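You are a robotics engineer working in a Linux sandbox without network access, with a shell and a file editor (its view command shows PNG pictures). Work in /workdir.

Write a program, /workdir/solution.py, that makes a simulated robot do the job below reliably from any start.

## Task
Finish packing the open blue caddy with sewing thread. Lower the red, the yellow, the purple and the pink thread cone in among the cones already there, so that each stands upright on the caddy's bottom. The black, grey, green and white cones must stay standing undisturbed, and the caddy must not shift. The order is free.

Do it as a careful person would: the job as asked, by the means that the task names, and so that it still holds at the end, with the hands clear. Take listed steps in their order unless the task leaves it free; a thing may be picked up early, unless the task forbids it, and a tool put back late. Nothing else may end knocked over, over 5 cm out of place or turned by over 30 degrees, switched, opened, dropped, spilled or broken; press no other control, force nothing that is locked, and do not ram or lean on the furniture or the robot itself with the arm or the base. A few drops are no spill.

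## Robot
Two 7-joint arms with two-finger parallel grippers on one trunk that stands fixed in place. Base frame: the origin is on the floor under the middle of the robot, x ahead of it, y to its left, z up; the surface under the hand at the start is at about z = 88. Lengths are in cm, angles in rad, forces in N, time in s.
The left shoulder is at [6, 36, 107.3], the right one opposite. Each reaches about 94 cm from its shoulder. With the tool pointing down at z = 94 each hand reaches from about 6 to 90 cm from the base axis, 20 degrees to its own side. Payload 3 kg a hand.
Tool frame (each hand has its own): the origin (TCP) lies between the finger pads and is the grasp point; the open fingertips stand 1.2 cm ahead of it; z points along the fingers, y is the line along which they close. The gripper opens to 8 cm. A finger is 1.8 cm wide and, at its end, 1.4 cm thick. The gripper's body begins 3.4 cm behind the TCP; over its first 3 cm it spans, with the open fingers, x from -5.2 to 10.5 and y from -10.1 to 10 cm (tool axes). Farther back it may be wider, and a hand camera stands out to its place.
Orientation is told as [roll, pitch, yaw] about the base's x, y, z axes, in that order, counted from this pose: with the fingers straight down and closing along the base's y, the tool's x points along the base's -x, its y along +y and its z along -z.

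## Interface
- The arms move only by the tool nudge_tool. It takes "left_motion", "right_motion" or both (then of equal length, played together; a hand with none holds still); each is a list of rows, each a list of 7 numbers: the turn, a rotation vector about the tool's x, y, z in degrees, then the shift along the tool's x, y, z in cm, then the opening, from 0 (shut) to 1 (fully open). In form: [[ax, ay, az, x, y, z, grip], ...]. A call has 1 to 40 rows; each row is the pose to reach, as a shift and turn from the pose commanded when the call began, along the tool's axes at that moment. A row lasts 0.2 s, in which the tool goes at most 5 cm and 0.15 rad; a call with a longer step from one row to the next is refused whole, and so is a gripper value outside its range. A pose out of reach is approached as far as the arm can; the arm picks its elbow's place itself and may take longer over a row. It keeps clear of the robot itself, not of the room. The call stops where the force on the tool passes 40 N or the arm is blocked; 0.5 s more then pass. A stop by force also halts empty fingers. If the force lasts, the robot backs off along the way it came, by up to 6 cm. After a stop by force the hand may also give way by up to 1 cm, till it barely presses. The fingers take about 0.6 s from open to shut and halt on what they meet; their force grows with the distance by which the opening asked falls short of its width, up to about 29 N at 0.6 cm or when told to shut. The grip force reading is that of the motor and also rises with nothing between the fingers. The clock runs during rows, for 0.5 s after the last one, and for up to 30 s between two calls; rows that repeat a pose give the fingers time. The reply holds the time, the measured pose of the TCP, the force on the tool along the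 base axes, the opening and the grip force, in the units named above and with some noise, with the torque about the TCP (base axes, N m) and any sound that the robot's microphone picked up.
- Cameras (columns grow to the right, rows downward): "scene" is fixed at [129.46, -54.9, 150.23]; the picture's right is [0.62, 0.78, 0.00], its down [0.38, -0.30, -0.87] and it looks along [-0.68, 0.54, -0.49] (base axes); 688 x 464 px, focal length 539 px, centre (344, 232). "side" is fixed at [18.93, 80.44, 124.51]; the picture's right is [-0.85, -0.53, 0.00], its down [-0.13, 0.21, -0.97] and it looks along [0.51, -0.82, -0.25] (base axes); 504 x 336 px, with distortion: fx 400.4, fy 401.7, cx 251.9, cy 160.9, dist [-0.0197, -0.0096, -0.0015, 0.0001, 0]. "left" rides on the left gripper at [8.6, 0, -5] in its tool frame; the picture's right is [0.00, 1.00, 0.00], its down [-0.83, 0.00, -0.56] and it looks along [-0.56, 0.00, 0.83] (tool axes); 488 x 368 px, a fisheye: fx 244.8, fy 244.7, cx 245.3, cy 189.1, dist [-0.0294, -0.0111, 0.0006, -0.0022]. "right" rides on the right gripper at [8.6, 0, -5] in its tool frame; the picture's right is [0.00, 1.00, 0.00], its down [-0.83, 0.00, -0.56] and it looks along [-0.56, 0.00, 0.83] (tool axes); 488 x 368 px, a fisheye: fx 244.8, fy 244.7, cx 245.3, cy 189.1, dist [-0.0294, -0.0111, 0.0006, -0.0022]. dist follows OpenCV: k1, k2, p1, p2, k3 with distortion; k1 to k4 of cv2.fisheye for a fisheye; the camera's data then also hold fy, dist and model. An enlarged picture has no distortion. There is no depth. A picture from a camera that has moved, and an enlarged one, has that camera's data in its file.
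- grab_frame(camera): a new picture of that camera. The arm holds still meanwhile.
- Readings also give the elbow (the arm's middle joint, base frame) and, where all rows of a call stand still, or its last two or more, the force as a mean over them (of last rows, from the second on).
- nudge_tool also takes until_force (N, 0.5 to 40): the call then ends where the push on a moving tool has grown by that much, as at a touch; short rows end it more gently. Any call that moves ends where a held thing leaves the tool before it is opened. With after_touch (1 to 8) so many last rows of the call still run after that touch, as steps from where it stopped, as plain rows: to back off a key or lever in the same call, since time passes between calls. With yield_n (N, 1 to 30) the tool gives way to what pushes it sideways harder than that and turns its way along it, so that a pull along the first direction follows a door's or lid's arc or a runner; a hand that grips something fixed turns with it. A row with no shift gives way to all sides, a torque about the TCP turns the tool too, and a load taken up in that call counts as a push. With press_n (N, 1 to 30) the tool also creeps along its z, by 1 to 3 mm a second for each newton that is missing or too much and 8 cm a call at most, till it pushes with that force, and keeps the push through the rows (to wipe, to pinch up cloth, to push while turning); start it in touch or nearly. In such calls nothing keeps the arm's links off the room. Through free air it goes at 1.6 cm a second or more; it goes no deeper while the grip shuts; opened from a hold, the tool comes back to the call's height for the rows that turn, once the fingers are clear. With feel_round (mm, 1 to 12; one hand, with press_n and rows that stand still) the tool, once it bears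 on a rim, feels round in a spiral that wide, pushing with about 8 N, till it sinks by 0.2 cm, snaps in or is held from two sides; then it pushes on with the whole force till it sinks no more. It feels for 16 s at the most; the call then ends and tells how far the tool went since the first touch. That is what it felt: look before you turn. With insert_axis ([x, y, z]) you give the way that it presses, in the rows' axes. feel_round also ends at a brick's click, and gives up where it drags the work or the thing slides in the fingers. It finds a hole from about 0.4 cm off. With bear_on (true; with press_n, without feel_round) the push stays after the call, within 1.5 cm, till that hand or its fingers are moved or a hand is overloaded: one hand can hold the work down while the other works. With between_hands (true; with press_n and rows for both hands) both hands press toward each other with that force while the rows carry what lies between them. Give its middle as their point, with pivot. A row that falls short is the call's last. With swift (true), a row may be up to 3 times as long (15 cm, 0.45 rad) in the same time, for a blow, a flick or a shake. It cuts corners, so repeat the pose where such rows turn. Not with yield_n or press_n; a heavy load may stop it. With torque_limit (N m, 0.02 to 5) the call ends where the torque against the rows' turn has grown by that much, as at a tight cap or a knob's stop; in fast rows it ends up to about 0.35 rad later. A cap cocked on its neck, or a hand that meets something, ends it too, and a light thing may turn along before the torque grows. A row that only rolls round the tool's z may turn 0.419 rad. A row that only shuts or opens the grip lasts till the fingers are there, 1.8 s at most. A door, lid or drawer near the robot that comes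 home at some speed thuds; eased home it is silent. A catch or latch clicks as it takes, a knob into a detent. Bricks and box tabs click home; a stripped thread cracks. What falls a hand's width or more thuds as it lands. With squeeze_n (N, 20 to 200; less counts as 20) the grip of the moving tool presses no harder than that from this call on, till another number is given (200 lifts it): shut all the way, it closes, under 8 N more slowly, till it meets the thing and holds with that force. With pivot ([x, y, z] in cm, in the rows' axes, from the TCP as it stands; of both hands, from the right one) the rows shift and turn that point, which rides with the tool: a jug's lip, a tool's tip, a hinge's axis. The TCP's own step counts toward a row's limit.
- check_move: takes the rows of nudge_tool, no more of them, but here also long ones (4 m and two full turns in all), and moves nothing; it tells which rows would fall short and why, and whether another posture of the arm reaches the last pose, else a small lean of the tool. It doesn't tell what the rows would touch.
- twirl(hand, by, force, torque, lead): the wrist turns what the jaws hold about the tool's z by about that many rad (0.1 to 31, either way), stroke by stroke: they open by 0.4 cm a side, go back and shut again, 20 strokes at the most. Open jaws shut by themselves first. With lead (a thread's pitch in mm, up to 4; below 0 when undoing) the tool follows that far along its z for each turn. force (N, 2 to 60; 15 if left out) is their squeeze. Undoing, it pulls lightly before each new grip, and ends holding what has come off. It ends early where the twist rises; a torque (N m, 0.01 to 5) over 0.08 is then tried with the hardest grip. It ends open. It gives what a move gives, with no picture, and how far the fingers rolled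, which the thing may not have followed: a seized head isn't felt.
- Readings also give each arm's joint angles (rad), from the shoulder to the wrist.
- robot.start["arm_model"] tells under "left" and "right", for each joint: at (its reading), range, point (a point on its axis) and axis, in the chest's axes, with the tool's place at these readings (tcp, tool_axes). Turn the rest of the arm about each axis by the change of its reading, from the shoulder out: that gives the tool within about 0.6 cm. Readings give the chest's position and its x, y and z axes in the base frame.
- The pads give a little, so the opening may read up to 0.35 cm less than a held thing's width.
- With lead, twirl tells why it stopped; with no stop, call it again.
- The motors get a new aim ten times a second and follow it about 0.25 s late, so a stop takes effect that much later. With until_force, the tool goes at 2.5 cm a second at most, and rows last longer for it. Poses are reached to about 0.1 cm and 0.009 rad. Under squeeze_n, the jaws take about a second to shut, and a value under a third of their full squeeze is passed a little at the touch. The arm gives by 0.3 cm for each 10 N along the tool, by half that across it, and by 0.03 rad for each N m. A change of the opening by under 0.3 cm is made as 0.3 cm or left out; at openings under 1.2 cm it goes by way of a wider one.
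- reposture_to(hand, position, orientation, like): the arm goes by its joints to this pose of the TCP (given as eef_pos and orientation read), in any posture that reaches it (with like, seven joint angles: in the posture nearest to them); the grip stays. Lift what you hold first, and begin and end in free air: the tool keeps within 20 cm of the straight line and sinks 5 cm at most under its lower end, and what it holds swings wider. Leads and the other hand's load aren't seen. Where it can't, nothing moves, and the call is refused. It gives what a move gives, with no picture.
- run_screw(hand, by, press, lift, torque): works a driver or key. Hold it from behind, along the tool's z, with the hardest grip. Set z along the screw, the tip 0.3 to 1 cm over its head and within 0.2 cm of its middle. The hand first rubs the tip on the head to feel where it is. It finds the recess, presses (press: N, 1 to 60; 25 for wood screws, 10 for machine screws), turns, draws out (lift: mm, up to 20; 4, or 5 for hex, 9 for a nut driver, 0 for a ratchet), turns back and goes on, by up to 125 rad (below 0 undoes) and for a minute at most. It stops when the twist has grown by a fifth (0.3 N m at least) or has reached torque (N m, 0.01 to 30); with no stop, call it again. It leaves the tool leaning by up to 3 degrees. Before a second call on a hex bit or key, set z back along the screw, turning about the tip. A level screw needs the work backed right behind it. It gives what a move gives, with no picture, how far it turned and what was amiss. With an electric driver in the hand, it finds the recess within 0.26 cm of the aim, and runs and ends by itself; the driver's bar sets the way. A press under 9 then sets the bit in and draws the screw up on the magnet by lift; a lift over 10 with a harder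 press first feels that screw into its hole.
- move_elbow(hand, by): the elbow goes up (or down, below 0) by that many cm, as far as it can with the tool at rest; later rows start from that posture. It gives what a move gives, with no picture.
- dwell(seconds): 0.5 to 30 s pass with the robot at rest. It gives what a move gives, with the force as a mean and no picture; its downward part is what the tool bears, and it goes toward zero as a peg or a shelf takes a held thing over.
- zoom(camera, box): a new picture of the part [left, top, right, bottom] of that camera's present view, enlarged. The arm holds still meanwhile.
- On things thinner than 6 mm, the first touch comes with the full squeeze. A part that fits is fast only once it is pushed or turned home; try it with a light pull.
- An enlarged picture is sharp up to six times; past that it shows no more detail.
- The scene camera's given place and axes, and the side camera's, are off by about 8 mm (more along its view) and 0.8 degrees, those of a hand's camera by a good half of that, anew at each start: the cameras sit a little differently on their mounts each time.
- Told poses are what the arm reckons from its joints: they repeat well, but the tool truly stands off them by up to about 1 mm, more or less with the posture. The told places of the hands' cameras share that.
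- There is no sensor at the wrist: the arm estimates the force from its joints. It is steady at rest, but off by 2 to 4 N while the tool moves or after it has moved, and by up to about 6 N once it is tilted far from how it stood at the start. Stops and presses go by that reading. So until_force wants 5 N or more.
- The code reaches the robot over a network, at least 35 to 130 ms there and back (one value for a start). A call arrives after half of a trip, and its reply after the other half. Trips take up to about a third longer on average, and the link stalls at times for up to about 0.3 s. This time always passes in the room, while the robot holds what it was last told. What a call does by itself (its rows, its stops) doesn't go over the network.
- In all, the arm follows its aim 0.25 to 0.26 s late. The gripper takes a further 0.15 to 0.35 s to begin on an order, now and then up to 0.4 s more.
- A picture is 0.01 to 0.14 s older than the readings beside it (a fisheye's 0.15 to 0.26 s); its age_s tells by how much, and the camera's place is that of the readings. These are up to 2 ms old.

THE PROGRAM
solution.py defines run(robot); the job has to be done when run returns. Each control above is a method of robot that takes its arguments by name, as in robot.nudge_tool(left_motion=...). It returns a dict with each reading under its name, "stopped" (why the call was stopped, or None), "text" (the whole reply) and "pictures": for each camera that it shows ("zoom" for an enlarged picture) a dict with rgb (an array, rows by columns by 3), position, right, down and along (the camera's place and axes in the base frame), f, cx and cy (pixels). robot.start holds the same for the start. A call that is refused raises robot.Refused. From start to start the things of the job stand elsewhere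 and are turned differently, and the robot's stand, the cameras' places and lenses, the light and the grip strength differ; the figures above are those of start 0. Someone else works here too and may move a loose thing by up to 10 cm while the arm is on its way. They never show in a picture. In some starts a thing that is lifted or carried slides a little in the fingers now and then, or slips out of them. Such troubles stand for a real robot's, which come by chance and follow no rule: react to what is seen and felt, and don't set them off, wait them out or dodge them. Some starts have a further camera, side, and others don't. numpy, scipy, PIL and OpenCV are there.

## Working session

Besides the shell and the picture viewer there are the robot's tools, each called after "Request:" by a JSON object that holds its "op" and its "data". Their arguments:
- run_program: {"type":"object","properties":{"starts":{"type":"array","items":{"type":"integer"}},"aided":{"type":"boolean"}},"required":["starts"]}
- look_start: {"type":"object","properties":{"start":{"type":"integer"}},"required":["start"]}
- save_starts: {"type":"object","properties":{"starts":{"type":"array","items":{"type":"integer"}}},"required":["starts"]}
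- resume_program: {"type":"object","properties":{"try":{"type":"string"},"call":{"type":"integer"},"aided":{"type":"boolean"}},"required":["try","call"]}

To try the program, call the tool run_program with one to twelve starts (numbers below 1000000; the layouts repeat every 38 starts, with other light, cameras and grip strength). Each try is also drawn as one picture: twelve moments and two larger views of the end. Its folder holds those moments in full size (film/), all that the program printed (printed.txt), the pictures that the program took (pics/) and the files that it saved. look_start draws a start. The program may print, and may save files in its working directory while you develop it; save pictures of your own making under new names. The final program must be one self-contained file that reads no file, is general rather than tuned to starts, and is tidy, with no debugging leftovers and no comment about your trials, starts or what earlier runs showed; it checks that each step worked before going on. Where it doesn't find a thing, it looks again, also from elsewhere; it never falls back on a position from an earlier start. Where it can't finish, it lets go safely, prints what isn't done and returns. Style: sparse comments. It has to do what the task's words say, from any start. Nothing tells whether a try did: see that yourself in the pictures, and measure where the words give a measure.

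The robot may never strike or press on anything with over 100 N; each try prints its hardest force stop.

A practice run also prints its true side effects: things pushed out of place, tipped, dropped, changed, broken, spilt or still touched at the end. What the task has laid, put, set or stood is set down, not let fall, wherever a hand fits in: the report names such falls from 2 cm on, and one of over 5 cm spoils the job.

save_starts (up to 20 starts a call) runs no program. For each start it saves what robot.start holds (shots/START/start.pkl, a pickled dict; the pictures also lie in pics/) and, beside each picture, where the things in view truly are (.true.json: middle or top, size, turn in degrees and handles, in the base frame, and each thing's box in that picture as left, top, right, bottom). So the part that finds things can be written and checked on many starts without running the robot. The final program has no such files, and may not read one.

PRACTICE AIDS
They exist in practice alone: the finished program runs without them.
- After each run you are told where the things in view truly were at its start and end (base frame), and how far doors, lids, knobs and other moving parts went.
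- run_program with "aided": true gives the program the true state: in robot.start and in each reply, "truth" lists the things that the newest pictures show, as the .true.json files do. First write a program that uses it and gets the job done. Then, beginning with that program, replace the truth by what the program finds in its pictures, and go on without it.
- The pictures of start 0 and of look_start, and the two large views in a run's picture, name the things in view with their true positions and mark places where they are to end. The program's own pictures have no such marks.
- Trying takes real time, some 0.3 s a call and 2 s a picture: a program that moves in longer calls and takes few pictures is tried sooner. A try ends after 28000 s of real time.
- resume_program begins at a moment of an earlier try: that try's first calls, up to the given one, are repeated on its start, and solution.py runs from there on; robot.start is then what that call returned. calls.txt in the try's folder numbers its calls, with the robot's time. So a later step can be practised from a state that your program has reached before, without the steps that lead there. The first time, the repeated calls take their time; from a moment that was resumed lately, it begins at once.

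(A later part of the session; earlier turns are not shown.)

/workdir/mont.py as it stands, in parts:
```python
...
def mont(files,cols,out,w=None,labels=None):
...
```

```bash
cd /workdir && ls && cat src/p1_geom.py
```

```text
base.py
camlib.py
e1.py
e2.py
e3.py
hm.py
kin.py
mont.py
pics
prof.py
runs
shots
solution.py
src
start0
summ.py
tplan.py
v
"""Stand the four loose thread cones in the blue caddy. Lengths in cm, angles in degrees."""
from collections import namedtuple

import cv2
import numpy as np
from scipy import ndimage
from scipy.optimize import least_squares, minimize
from scipy.spatial.transform import Rotation

LOOSE = ("red", "yellow", "purple", "pink")
UP = np.array([0.0, 0.0, 1.0])

TABLE = 88.0
CONE_HEIGHT, CONE_RADIUS, CORE_RADIUS = 11.5, 3.2, 1.15
CADDY_HALF = np.array([11.0, 15.0])
CADDY_WALL, CADDY_RIM, CADDY_FLOOR = 0.3, TABLE + 10.0, TABLE + 0.4
CARRY = TABLE + 23.5

SIDE = {"left": 1, "right": -1}
SHOULDER = {hand: np.array([6.0, 36.0 * side, 107.3]) for hand, side in SIDE.items()}
ARM_LENGTH, WRIST_BACK, WRIST_OFFSET = 71.3, 20.7, 8.8
FULL_OPENING, RELEASE_OPENING = 8.0, 5.7
MIN_CLEARANCE = 0.3

# A positive lean points the fingers along the yaw direction, which lowers the hand's camera.
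Pose = namedtuple("Pose", "point yaw lean")
Plan = namedtuple("Plan", "score hand colour goal lean depth pick_yaw place_yaw")


# ---------------------------------------------------------------- geometry

def unit(v):
    return v / (np.linalg.norm(v, axis=-1, keepdims=True) + 1e-12)


def heading(angle):
    return np.array([np.cos(np.radians(angle)), np.sin(np.radians(angle)), 0.0])


def bearing(v):
    return float(np.degrees(np.arctan2(v[1], v[0])))


def at_height(point, z):
    return np.array([point[0], point[1], z])


def apart(a, b):
    return float(np.hypot(a[0] - b[0], a[1] - b[1]))


def tool_axes(yaw, lean):
    ahead, c, s = heading(yaw), np.cos(np.radians(lean)), np.sin(np.radians(lean))
    return np.column_stack([-c * ahead - s * UP, heading(yaw + 90), s * ahead - c * UP])


def wrist_centre(hand, point, axes):
    flange = point - WRIST_BACK * axes[:, 2]
    back = SHOULDER[hand] - flange
    return flange + WRIST_OFFSET * unit(back - (back @ axes[:, 2]) * axes[:, 2])


def within_reach(hand, point, axes):
    """The point, drawn in toward the shoulder as far as the arm's length demands."""
    inward = unit(at_height(SHOULDER[hand] - point, 0.0))
    for _ in range(8):
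        excess = np.linalg.norm(wrist_centre(hand, point, axes) - SHOULDER[hand]) - ARM_LENGTH
        if excess < 0.01:
            break
        point = point + excess * inward
    return point


def hand_shape(opening):
    """Spheres (x, y, z, radius) in tool axes that cover the hand."""
    across = np.linspace(-10.1, 10.1, 27)
    spheres = [(x, y, -3.4, 0) for x in (-1.7, -0.6, 0.6, 1.7) for y in across]
    spheres += [(s * x, y, z, 0) for s in (-1, 1) for y in across
                for x, z in ((2.1, -5), (2.5, -7), (3.0, -9), (3.7, -11))]
    spheres += [(x, y, z, 0) for x in (-5.2, -3.6) for y in np.linspace(-2, 2, 6) for z in (-4.1, -6.2, -8.4)]
    spheres += [(x, s * (opening / 2 + y), z, 0) for x in (-0.9, 0, 0.9) for s in (-1, 1)
                for y, z in ((0, 1.2), (1.4, 1.2), (1.4, -0.7), (2.0, -1.5), (2.6, -2.4))]
    spheres += [(9.3, 0, -6, 2.1), (6.5, 0, -8, 0.8), (4.5, 0, -9, 0.8), (0, 0, -15, 4.6), (0, 0, -21, 5.2)]
    return np.array(spheres, float)


SHAPES = {opening: hand_shape(opening) for opening in (FULL_OPENING, RELEASE_OPENING)}
FOOT_RING = np.array([CONE_RADIUS * heading(a) for a in range(0, 360, 10)])


def arm_spheres(hand, point, axes, opening):
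    shape = SHAPES[opening]
    wrist = wrist_centre(hand, point, axes)
    forearm = wrist + np.arange(0, 31, 6)[:, None] * unit(SHOULDER[hand] - wrist)
    return np.vstack([point + shape[:, :3] @ axes.T, forearm]), np.r_[shape[:, 3], np.full(len(forearm), 6.2)]


def cone_distance(points, foot):
    r, z = np.hypot(*(points[:, :2] - foot[:2]).T), points[:, 2] - foot[2]
    side = r - np.minimum(CONE_RADIUS, 3.4 - 0.116 * z)
    thread = np.maximum.reduce([side, 0.52 * (r - 2.24) + 0.855 * (z - 10.0), z - 10.55])
    return np.minimum(thread, np.maximum(r - 1.3, z - CONE_HEIGHT))


class Caddy:
    """Its own x runs along the short side."""

    def __init__(self, x, y, yaw):
        self.centre, self.yaw = np.array([x, y, CADDY_FLOOR]), yaw
        self.axes = np.column_stack([heading(yaw), heading(yaw + 90)])

    def local(self, points):
        return (points - self.centre) @ self.axes

    def world(self, local, z):
        return at_height(self.centre, z) + np.asarray(local) @ self.axes.T

    def outside(self, points):
        """Level distance from the outer faces, negative within."""
        d = np.abs(self.local(points)) - CADDY_HALF
        return np.linalg.norm(np.maximum(d, 0), axis=-1) + np.minimum(d.max(axis=-1), 0)

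    def distance(self, points):
        aside = np.abs(self.outside(points) + CADDY_WALL / 2) - CADDY_WALL / 2
        return np.maximum(aside, points[:, 2] - CADDY_RIM)


class Bench:
    """What is known of the things on the counter; cones are kept by the middle of their foot."""

    def __init__(self):
        self.caddy = None
        self.fixed = []
        self.cones = {}

    def feet(self, without=None):
        return self.fixed + [foot for colour, foot in self.cones.items() if colour != without]

    def packed(self, colour):
        return colour in self.cones and self.caddy.outside(self.cones[colour]) < -2.0

    def clearance(self, points, radii, without):
        low = points[:, 2] - radii < CADDY_FLOOR + CONE_HEIGHT + 1.5
        if not low.any():
            return 1.5
        points, radii = points[low], radii[low]
        distances = [cone_distance(points, foot) for foot in self.feet(without)]
        return float((np.min(distances + [self.caddy.distance(points)], axis=0) - radii).min())

    def back_edge(self):
        """Unmapped things may stand farther back than the things of the job."""
        wall = self.caddy.centre[0] + np.abs(self.caddy.axes[0]) @ CADDY_HALF
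        return max([wall] + [foot[0] + CONE_RADIUS for foot in self.feet()]) + 2.0


# ---------------------------------------------------------------- planning

def nearer_hand(point):
    return min(SIDE, key=lambda hand: apart(point, SHOULDER[hand]))


def lay_out(bench, hands, reach_scale):
    """A place in the caddy for each of these hands: wide gaps all round, but not too far to reach."""
    caddy = bench.caddy
    taken = caddy.local(np.array([foot for foot in bench.feet() if caddy.outside(foot) < 0]).reshape(-1, 3))
    shoulders = caddy.local(np.array([SHOULDER[hand] for hand in hands]))
    room = CADDY_HALF - CADDY_WALL - CONE_RADIUS
    pairs = np.triu_indices(len(hands), 1)

    def cost(values):
        spots = values.reshape(-1, 2)
        to_taken = np.linalg.norm(spots[:, None] - taken, axis=2).ravel()
        mutual = np.linalg.norm(spots[pairs[0]] - spots[pairs[1]], axis=1)
        gaps = np.r_[(room - np.abs(spots)).ravel(), np.r_[to_taken, mutual] - 2 * CONE_RADIUS]
        stretch = np.linalg.norm(spots - shoulders, axis=1)
        return np.logaddexp.reduce(np.r_[-gaps / 0.3, (stretch - reach_scale) / 1.5])

    guesses = np.random.default_rng(0).uniform(-1, 1, (24, len(hands), 2)) * room * 0.8
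    best = min((minimize(cost, guess.ravel()) for guess in guesses), key=lambda result: result.fun)
    return [caddy.world(spot, CADDY_FLOOR) for spot in best.x.reshape(-1, 2)]


def column_clearance(bench, hand, colour, foot, yaw, lean, depth, opening):
    """Least clearance of arm and cone between the carrying height and the cone standing at foot."""
    axes = tool_axes(yaw, lean)
    grasp = foot + (CONE_HEIGHT - depth) * UP
    if apart(within_reach(hand, grasp, axes), grasp) > 0.02:
        return -np.inf
    straight = apart(within_reach(hand, at_height(grasp, CARRY), axes), grasp) < 0.02
    least = np.inf
    for z in [grasp[2]] if straight else np.linspace(grasp[2], CARRY, 7):
        point = within_reach(hand, at_height(grasp, z), axes)
        ring = point - grasp + foot + FOOT_RING
        least = min(least, bench.clearance(*arm_spheres(hand, point, axes, opening), colour),
                    bench.clearance(ring, np.zeros(len(ring)), colour))
    return least


def best_yaw(bench, hand, colour, foot, lean, depth, opening):
    """(score, yaw) of the best way to turn the hand about a cone that stands at foot."""
    outward = bearing(foot - SHOULDER[hand])
    if abs(lean) <= 5:
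        turns = range(-90, 181, 15)
    else:
        turns = range(-40, 41, 10) if lean > 0 else range(140, 196, 10)
    best = (-np.inf, outward)
    for turn in turns:
        yaw = outward - SIDE[hand] * turn
        clearance = column_clearance(bench, hand, colour, foot, yaw, lean, depth, opening)
        if clearance >= MIN_CLEARANCE:
            farthest = foot[0] + (SHAPES[opening][:-2] @ np.r_[tool_axes(yaw, lean)[0], 1]).max()
            askew = abs(turn - 180 * (lean < 0))
            score = -2 * np.exp(-clearance / 0.5) - 0.002 * askew - 0.15 * max(0, farthest - bench.back_edge())
            best = max(best, (score, yaw))
    return best


def plan_move(bench, hand, colour, goal):
    """The best single grasp that takes a cone to the goal, or None. The lean stays, so the cone stays upright."""
    best = None
    for lean in sorted(range(-50, 56, 5), key=abs):
        for depth in (2.4, 1.8):
            own = 0.5 * depth - 0.012 * abs(lean) - 0.15 * (lean < 0)
            if best and own < best.score:
                continue
            place = best_yaw(bench, hand, colour, goal, lean, depth, RELEASE_OPENING)
            if place[0] == -np.inf:
                continue
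            pick = best_yaw(bench, hand, colour, bench.cones[colour], lean, depth, FULL_OPENING)
            score = own + pick[0] + place[0]
            if score > (best.score if best else -np.inf):
                best = Plan(score, hand, colour, goal, lean, depth, pick[1], place[1])
    return best
```

```bash
cd /workdir && cat src/p3_arm.py src/aided.py camlib.py mont.py kin.py tplan.py; ls runs runs/006_start6 | head -100
```

```text
# ---------------------------------------------------------------- the arms

class Arm:
    def __init__(self, robot, hand):
        self.robot, self.hand = robot, hand
        self.reply = robot.start
        self.grip = min(1.0, self.opening / FULL_OPENING)
        self.aim_point, self.aim_axes = self.point, self.axes
        _, pitch, yaw = np.degrees(robot.start[hand + "_orientation"])
        self.yaw, self.lean = yaw, -pitch

    @property
    def point(self):
        return np.array(self.reply[self.hand + "_eef_pos"], float)

    @property
    def axes(self):
        return Rotation.from_euler("xyz", self.reply[self.hand + "_orientation"]).as_matrix() @ tool_axes(0, 0)

    @property
    def opening(self):
        return self.reply[self.hand + "_opening"]

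    def play(self, poses, **options):
        """Run through (point, axes) poses; returns why the call was stopped, or None."""
        rows = [[*Rotation.from_matrix(self.aim_axes.T @ axes).as_rotvec(degrees=True).tolist(),
                 *((point - self.aim_point) @ self.aim_axes).tolist(), self.grip] for point, axes in poses]
        self.reply = self.robot.nudge_tool(**{self.hand + "_motion": rows}, **options)
        point, axes = poses[-1]
        # Rows count from the commanded pose, which the readings only scatter about.
        trust = 1.0 if self.reply["stopped"] or np.linalg.norm(self.point - point) > 0.5 else 0.25
        self.aim_point = point + trust * (self.point - point)
        self.aim_axes = Rotation.from_rotvec(trust * Rotation.from_matrix(self.axes @ axes.T).as_rotvec()).as_matrix() @ axes
        if trust == 1.0:
            yaw = bearing(self.axes[:, 1]) - 90
            self.yaw += (yaw - self.yaw + 180) % 360 - 180
            self.lean = float(np.degrees(np.arctan2(self.axes[:, 2] @ heading(yaw), -self.axes[2, 2])))
        return self.reply["stopped"]

    def move(self, point, yaw=None, lean=None, step=3.5, **options):
        """Go straight to a pose, easing in and out, at no more than step cm a row."""
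        begin = np.r_[self.aim_point, self.yaw, self.lean]
        end = np.r_[point, self.yaw if yaw is None else yaw, self.lean if lean is None else lean]
        turn = np.linalg.norm((end - begin)[3:])
        count = int(np.ceil(max(np.linalg.norm((end - begin)[:3]) / step, turn / 7.0))) + 2
        if count > 36 or turn > 160:
            middle = (begin + end) / 2
            return (self.move(middle[:3], *middle[3:], step, **options)
                    or self.move(end[:3], *end[3:], step, **options))
        pace = np.minimum(np.minimum(np.arange(count), np.arange(count)[::-1]) + 1, 3)
        poses = []
        for state in begin + np.outer(np.cumsum(pace) / pace.sum(), end - begin):
            axes = tool_axes(*state[3:])
            poses.append((within_reach(self.hand, state[:3], axes), axes))
        self.yaw, self.lean = end[3:]
        return self.play(poses + poses[-1:], **options)

    def set_opening(self, opening):
        self.grip = float(opening / FULL_OPENING)
        return self.play([(self.aim_point, self.aim_axes)])

    def rise(self, z=CARRY, step=2.5):
        return self.move(at_height(self.aim_point, z), step=step) if self.aim_point[2] < z - 0.3 else None

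import pickle
class Job:
    def __init__(s,robot):
        s.robot=robot; s.arms={h:Arm(robot,h) for h in SIDE}; s.bench=Bench(); s.n=0; s.truth=robot.start['truth']
    def cones(s,r): return [t for t in r['truth'] if t['name']=='thread cone']
    def snap(s,arm,tag):
        r=s.robot.grab_frame(camera=arm.hand); s.n+=1
        pickle.dump(dict(pic=r['pictures'][arm.hand],truth=r['truth'],hand=arm.hand,tag=tag,point=arm.point,axes=arm.axes,opening=arm.opening),open(f'{s.n:03d}_{tag}.pkl','wb'))
        return r
    def near(s,r,p):
        return min(s.cones(r),key=lambda t:apart(t['centre'],p))
    def log(s,arm,what,p=None):
        t=s.near(arm.reply,arm.point if p is None else p)
        print(f"  {arm.reply['time']:.1f} {what:8s} tcp{arm.point} y{arm.yaw:.0f} l{arm.lean:.0f} op{arm.opening} rel{(np.array(t['centre'])-arm.point).round(2)} cone{t['centre']} tilt{t['tilt']} q4 {arm.reply[arm.hand+'_joint angles'][3]} q6 {arm.reply[arm.hand+'_joint angles'][5]} {(arm.reply['stopped'] or '')[:75]}")
    def park(s,arm):
        arm.rise(); arm.move(np.array([58,SIDE[arm.hand]*36.,124.]),0,12)
    def caddy_view(s,arm,tag):
        c=s.bench.caddy.centre; az=bearing(c-SHOULDER[arm.hand]); yaw=az-SIDE[arm.hand]*165
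        R=tool_axes(yaw,-30); arm.move(at_height(c,124)-R@[8.6,0,-5],yaw,-30); s.snap(arm,tag)
    def run(s):
        b=s.bench; T={}
        for arm in s.arms.values(): s.park(arm)
        for arm in s.arms.values():
            for t in s.cones(s.snap(arm,'survey')): T[tuple(t['centre'])]=t
        b.fixed=[at_height(c,CADDY_FLOOR) for c in T if c[2]>94]; c=np.mean(b.fixed,0); b.caddy=Caddy(c[0],c[1],0)
        b.cones={n:p for n,p in zip('ABCD',sorted([at_height(c,TABLE) for c in T if c[2]<94],key=lambda p:-p[1]))}
        for arm in s.arms.values():
            az=bearing(c-SHOULDER[arm.hand])
            for turn,lean in ((0,0),(85,0)):
                yaw=az-SIDE[arm.hand]*turn; R=tool_axes(yaw,lean)
                arm.move(at_height(c,122)-R@[8.6,0,-5]-14*heading(yaw),yaw,lean); s.snap(arm,'calib')
            s.caddy_view(arm,'calib'); s.park(arm)
        last=None
        for k in range(10):
            todo=[c for c in b.cones if not b.packed(c)]
            if not todo: break
            hands=[nearer_hand(b.cones[c]) for c in todo]
            spots=lay_out(b,hands,95)
            i=max(range(len(todo)),key=lambda i:apart(spots[i],SHOULDER[hands[i]]))
            plans=[p for p in (plan_move(b,hands[i],c,spots[i]) for c,h in zip(todo,hands) if h==hands[i]) if p]
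            if not plans: print('NOPLAN'); break
            p=max(plans,key=lambda p:p.score); print(p)
            arm=s.arms[p.hand]
            if last and last is not arm: s.park(last)
            last=arm
            if s.one(arm,p)=='fallen': print('FALLEN'); s.snap(arm,'fallen'); break
        s.park(last)
    def check(s,arm,p,tag):
        b=s.bench; r=s.snap(arm,tag)
        others=[f for f in b.feet(p.colour)]
        c=[t for t in s.cones(r) if min(apart(t['centre'],f) for f in others)>2]
        t=min(c,key=lambda t:apart(t['centre'],b.cones[p.colour]))
        d=apart(t['centre'],b.cones[p.colour]); b.cones[p.colour]=at_height(t['centre'],t['foot_top_z'][0])
        if d>.5: print('MOVED',tag,round(d,1),t['centre'],t['tilt'],arm.point)
        return d<.5,t
    def one(s,arm,p):
        b=s.bench; foot=b.cones[p.colour]; g=foot+(CONE_HEIGHT-p.depth)*UP
        arm.rise(); arm.set_opening(8)
        arm.move(at_height(g,CARRY+1),p.pick_yaw,p.lean); s.log(arm,'above')
        if not s.check(arm,p,'above')[0]: return
        arm.move(at_height(g,TABLE+14.3),step=2); s.log(arm,'near')
        if not s.check(arm,p,'near')[0]: arm.rise(); return
        arm.move(g,step=1,until_force=8); s.log(arm,'around')
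        if not s.check(arm,p,'around')[0]: arm.rise(); return
        arm.set_opening(0); s.log(arm,'shut'); s.snap(arm,'shut')
        def lost():
            print('LOST',arm.reply['text'][:0]); arm.set_opening(8); s.robot.dwell(seconds=1.5); arm.rise()
            return 'fallen' if s.check(arm,p,'lost')[1]['tilt']>10 else None
        st=arm.rise(step=1.5); s.log(arm,'lifted')
        if st: return lost()
        g=p.goal+(CONE_HEIGHT-p.depth)*UP
        st=arm.move(at_height(g,CARRY),p.place_yaw,step=2.5); s.log(arm,'carried')
        if st: return lost()
        s.snap(arm,'held')
        st=arm.move(g+2*UP,step=1.2); s.log(arm,'low')
        if st: return lost()
        st=arm.move(g-.8*UP,step=.25,until_force=6); s.log(arm,'down')
        arm.set_opening(RELEASE_OPENING); s.log(arm,'open'); print('   off goal',(np.array(s.near(arm.reply,g)['centre'])-g)[:2].round(2))
        arm.rise(step=1.5); arm.set_opening(8)
        b.cones[p.colour]=p.goal
        s.caddy_view(arm,'packed'); b.cones[p.colour]=at_height(s.near(arm.reply,g)['centre'],CADDY_FLOOR)
def run(robot):
    np.set_printoptions(suppress=True,precision=2)
    Job(robot).run()
import numpy as np, cv2
def project(c,P):
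    d=np.asarray(P,float)-c['position']
    x,y,z=d@c['right'],d@c['down'],d@c['along']
    if c.get('model')=='fisheye':
        r=np.hypot(x,y)+1e-9; t=np.arctan2(r,z); k=c['dist']; t2=t*t
        s=t*(1+t2*(k[0]+t2*(k[1]+t2*(k[2]+t2*k[3]))))/r
        u,v=x*s,y*s
    else:
        u,v=x/z,y/z
        if 'dist' in c:
            k1,k2,p1,p2,k3=c['dist']; r2=u*u+v*v; g=1+r2*(k1+r2*(k2+r2*k3))
            u,v=u*g+2*p1*u*v+p2*(r2+2*u*u),v*g+p1*(r2+2*v*v)+2*p2*u*v
    return np.stack([c['cx']+c['f']*u,c['cy']+c.get('fy',c['f'])*v],-1)
import sys,cv2,numpy as np
def mont(files,cols,out,w=None,labels=None):
    ims=[cv2.imread(f) if isinstance(f,str) else f for f in files]
    if w is None: w=ims[0].shape[1]
    h=int(ims[0].shape[0]*w/ims[0].shape[1])
    ims=[cv2.resize(i,(w,h),interpolation=cv2.INTER_AREA if w<i.shape[1] else cv2.INTER_CUBIC) for i in ims]
    if labels:
        for i,l in zip(ims,labels): cv2.putText(i,str(l),(5,20),0,0.6,(0,255,255),2)
    while len(ims)%cols: ims.append(np.zeros_like(ims[0]))
    cv2.imwrite(out,np.vstack([np.hstack(ims[i:i+cols]) for i in range(0,len(ims),cols)]))
import numpy as np, pickle, json, glob
from scipy.spatial.transform import Rotation as Rot
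def truth(s):
    th={}
    for f in glob.glob(f'shots/{s}/pics/*.true.json'):
        for t in json.load(open(f))['things']:
            if 'centre' in t: th[(t['name'],tuple(t['centre']))]=t
    return list(th.values())
import time,sys
exec(open('src/p1_geom.py').read())
from kin import truth
RS=float(sys.argv[1])
for s in ([int(a) for a in sys.argv[2:]] or range(38)):
    T=truth(s); cones=[t['centre'] for t in T if t['name']=='thread cone']
    b=Bench(); b.fixed=[at_height(c,CADDY_FLOOR) for c in cones if c[2]>94]; c=np.mean(b.fixed,0); b.caddy=Caddy(c[0],c[1],0)
    loose=sorted([at_height(c,TABLE) for c in cones if c[2]<94],key=lambda p:-p[1])
    b.cones={n:p for n,p in zip('ABCD',loose)}
    t=time.time(); out=[]
    todo=list(b.cones)
    while todo:
        hands=[nearer_hand(b.cones[c]) for c in todo]
        spots=lay_out(b,hands,RS)
        i=max(range(len(todo)),key=lambda i:apart(spots[i],SHOULDER[hands[i]]))
        plans=[p for p in (plan_move(b,hands[i],c,spots[i]) for c,h in zip(todo,hands) if h==hands[i]) if p]
        if not plans:
            c=todo[i]; out.append(f'RELAY {c} {b.cones[c][:2]} spot {b.caddy.local(spots[i]).round(1)}'); b.cones[c]=spots[i]; todo.remove(c); continue
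        p=max(plans,key=lambda p:p.score)
        c1=column_clearance(b,p.hand,p.colour,b.cones[p.colour],p.pick_yaw,p.lean,p.depth,FULL_OPENING); c2=column_clearance(b,p.hand,p.colour,p.goal,p.place_yaw,p.lean,p.depth,RELEASE_OPENING)
        out.append(f'{p.hand[0]}{b.caddy.local(p.goal).round(1)} l{p.lean} d{p.depth} y{p.pick_yaw:.0f}/{p.place_yaw:.0f} c{c1:.1f}/{c2:.1f} s{p.score:.1f}')
        b.cones[p.colour]=p.goal; todo.remove(p.colour)
    print(s,round(b.caddy.centre[0]),f'{time.time()-t:.0f}s',' | '.join(out),flush=True)
runs:
003_start1
004_start6
005_start20
006_start2
006_start6

runs/006_start6:
001_survey.pkl
002_survey.pkl
003_calib.pkl
004_calib.pkl
005_calib.pkl
006_calib.pkl
007_calib.pkl
008_calib.pkl
009_above.pkl
010_near.pkl
011_around.pkl
012_shut.pkl
013_held.pkl
014_packed.pkl
015_above.pkl
016_near.pkl
017_around.pkl
018_shut.pkl
019_held.pkl
020_packed.pkl
021_above.pkl
022_near.pkl
023_around.pkl
024_shut.pkl
025_held.pkl
026_packed.pkl
027_above.pkl
028_near.pkl
029_around.pkl
030_shut.pkl
031_held.pkl
032_packed.pkl
calls.txt
film
film.png
pics
printed.txt
solution.py
```

```bash
cd /workdir && cat > /tmp/m.py <<'E'
import pickle,glob,sys,cv2
sys.path.insert(0,'/workdir')
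from mont import mont
fs=sorted(glob.glob('runs/006_start2/*.pkl'))[:16]
D=[pickle.load(open(f,'rb')) for f in fs]
mont([d['pic']['rgb'][...,::-1].copy() for d in D],4,'v/m.png',488,[f.split('/')[-1] for f in fs])
print({k:v for k,v in D[0]['pic'].items() if k!='rgb'})
print(D[0]['truth'][:3])
E
python3 /tmp/m.py
```

```text
{'position': array([ 48.39,  36.1 , 127.13]), 'right': array([4.e-03, 1.e+00, 3.e-04]), 'down': array([ 0.6929, -0.003 ,  0.721 ]), 'along': array([ 0.721 , -0.0028, -0.6929]), 'f': 244.8, 'cx': 245.3, 'cy': 189.1, 'fy': 244.7, 'dist': array([-0.0294, -0.0111,  0.0006, -0.0022]), 'model': 'fisheye', 'age_s': 0.164}
[{'name': 'thread cone', 'centre': [56.2, 23.7, 93.7], 'size': [6.0, 6.0, 11.5], 'yaw': -127.0, 'tilt': 0, 'foot_top_z': [88.0, 99.5]}, {'name': 'room caddy', 'top': [83.5, 3.0, 88.3], 'size': [28.4, 20.4], 'yaw': -90.0}, {'name': 'thread cone', 'centre': [89.1, 44.1, 93.7], 'size': [6.0, 6.0, 11.5], 'yaw': 78.0, 'tilt': 0, 'foot_top_z': [88.0, 99.5]}]
```

View /workdir/v/m.png

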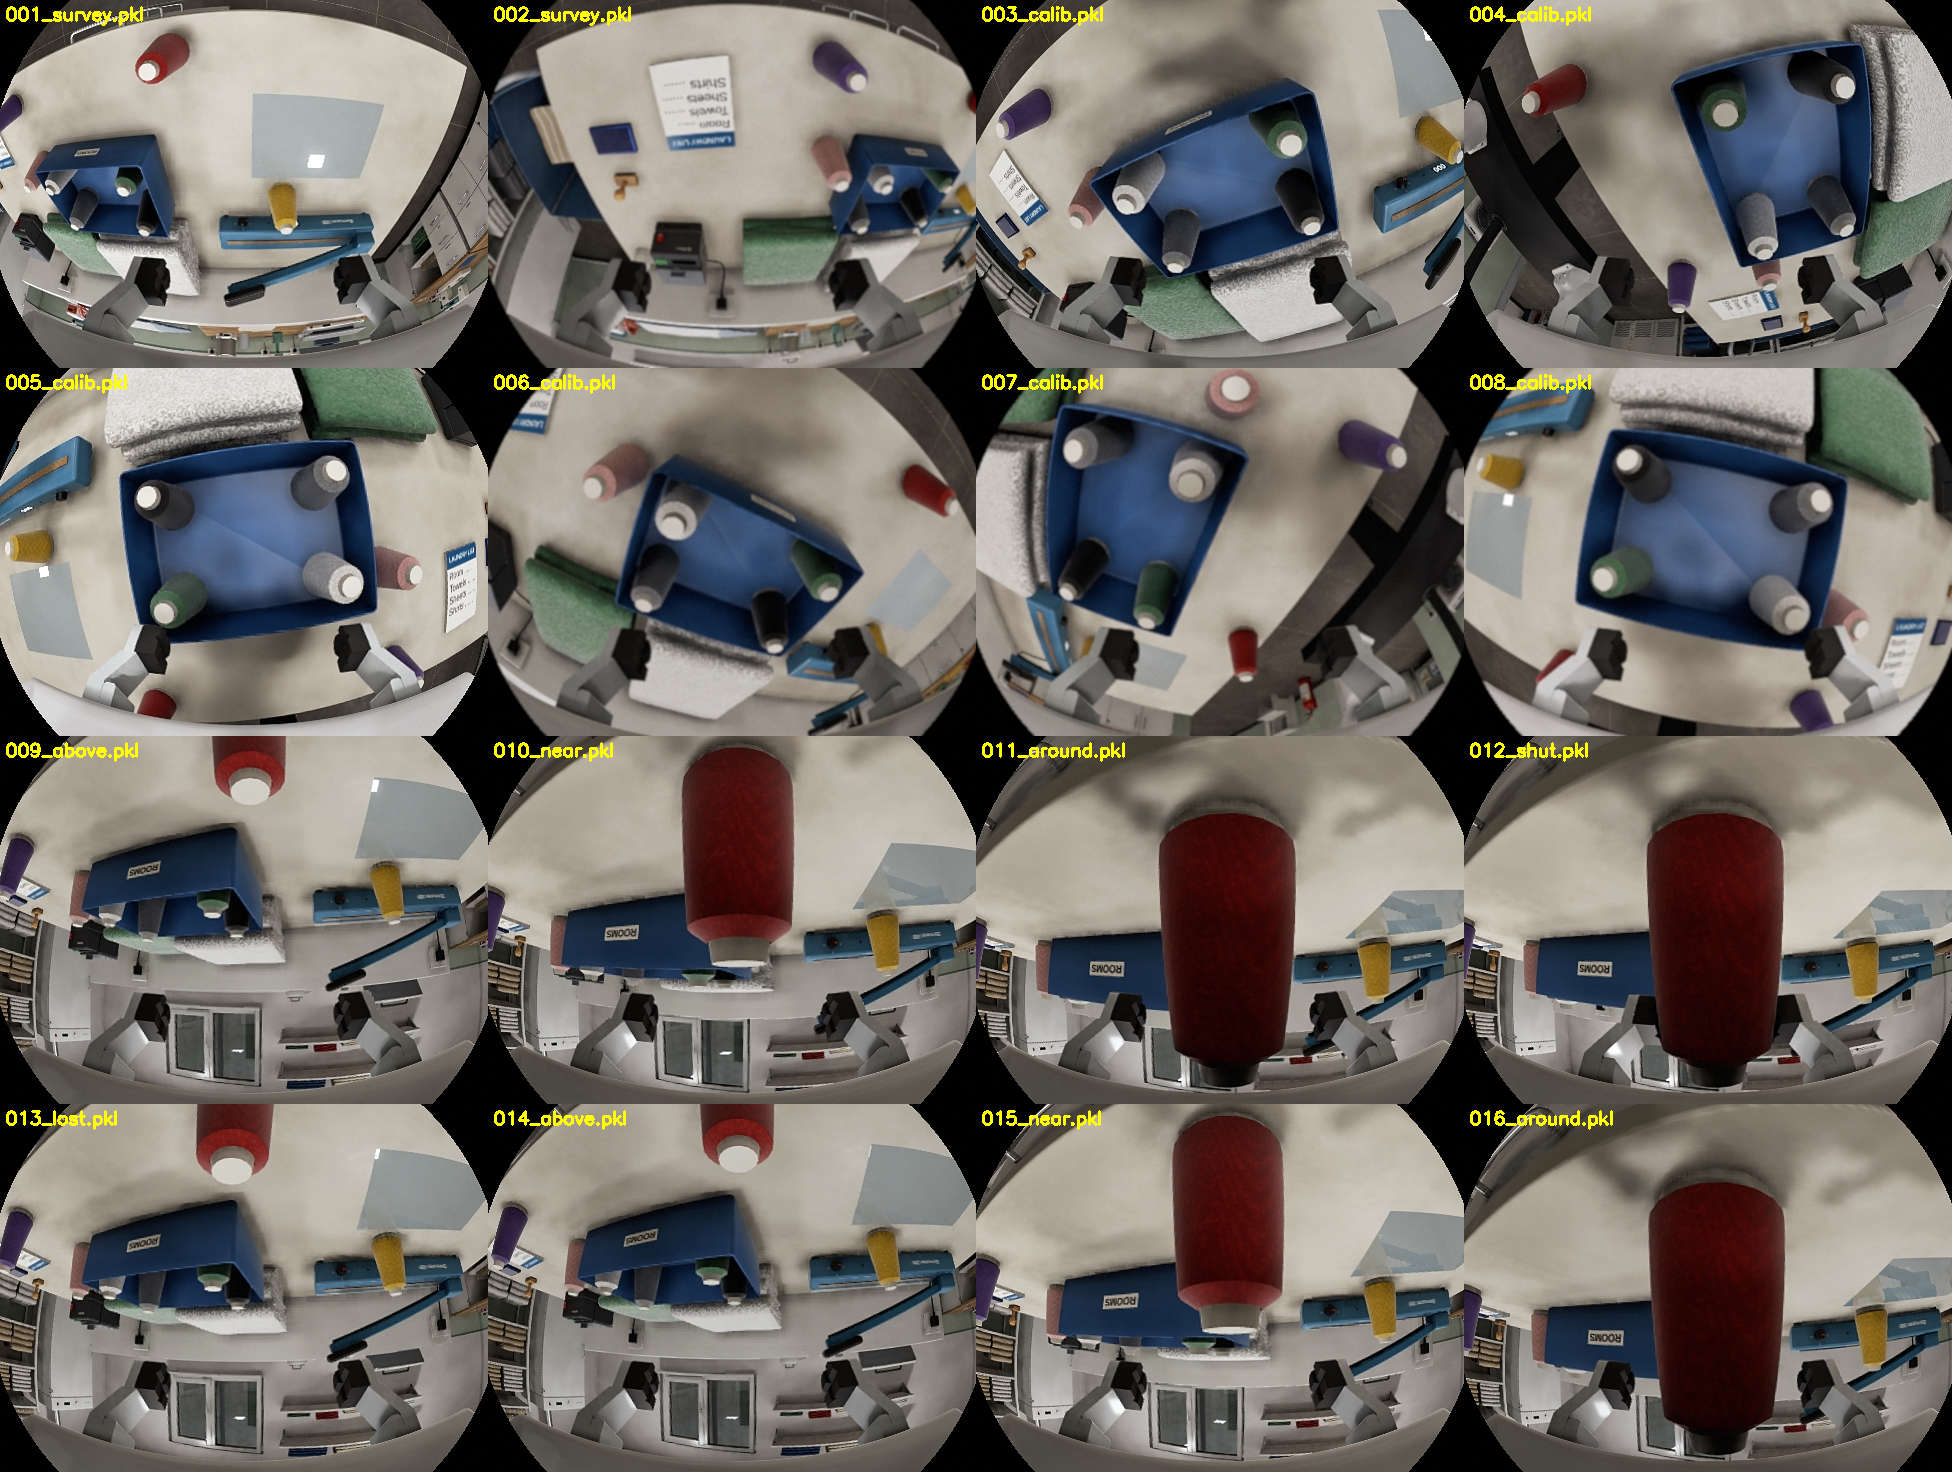

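```bash
cd /workdir && grep -h -E "MOVED|LOST" runs/006_start*/printed.txt; sed -i 's/^import pickle$/import pickle,builtins\ndef print(*a):\n    with open("log.txt","a") as f: builtins.print(*a,file=f)/' src/aided.py && cat src/p1_geom.py src/p3_arm.py src/aided.py > solution.py && head -5 src/aided.py; cat shots/0/pics/000_left.true.json | head -c 1500
```

```text
LOST 
MOVED lost 1.1 [56.0, 22.6, 93.7] 0 [ 56.17  23.78 111.48]

import pickle,builtins
def print(*a):
    with open("log.txt","a") as f: builtins.print(*a,file=f)
class Job:
{"time_s": 0.0, "things": [{"name": "thread cone", "centre": [55.4, 18.4, 93.7], "size": [6.0, 6.0, 11.5], "yaw": -37.0, "tilt": 0, "foot_top_z": [88.0, 99.5], "box": [174, 133, 235, 220]}, {"name": "room caddy", "top": [62.5, -2.0, 88.3], "size": [28.4, 20.4], "yaw": -90.0}, {"name": "thread cone", "centre": [90.9, 32.3, 93.7], "size": [6.0, 6.0, 11.5], "yaw": -131.0, "tilt": 0, "foot_top_z": [88.0, 99.5], "box": [268, 290, 304, 345]}, {"name": "thread cone", "centre": [53.5, -39.8, 93.7], "size": [6.0, 6.0, 11.5], "yaw": 17.0, "tilt": 0, "foot_top_z": [88.0, 99.5], "box": [-15, 152, -7, 182]}, {"name": "thread cone", "centre": [68.6, -31.7, 93.7], "size": [6.0, 6.0, 11.5], "yaw": -71.0, "tilt": 0, "foot_top_z": [88.0, 99.5], "box": [-9, 209, 24, 261]}, {"name": "thread cone", "centre": [69.0, 8.5, 94.1], "size": [6.0, 6.0, 11.5], "yaw": 180.0, "tilt": 0, "foot_top_z": [88.4, 99.9], "box": [126, 218, 167, 289]}, {"name": "thread cone", "centre": [69.0, -12.5, 94.1], "size": [6.0, 6.0, 11.5], "yaw": 180.0, "tilt": 0, "foot_top_z": [88.4, 99.9], "box": [30, 210, 85, 281]}, {"name": "thread cone", "centre": [56.0, 8.5, 94.1], "size": [6.0, 6.0, 11.5], "yaw": 180.0, "tilt": 0, "foot_top_z": [88.4, 99.9], "box": [92, 167, 143, 225]}, {"name":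 "thread cone", "centre": [56.0, -12.5, 94.1], "size": [6.0, 6.0, 11.5], "yaw": 180.0, "tilt": 0, "foot_top_z": [88.4, 99.9], "box": [2, 172, 55, 219]}, {"name": "laundry list pad", "centre": [68.0, -48.0, 88.4], "size": [13.0, 18.0, 0.9], "y
```

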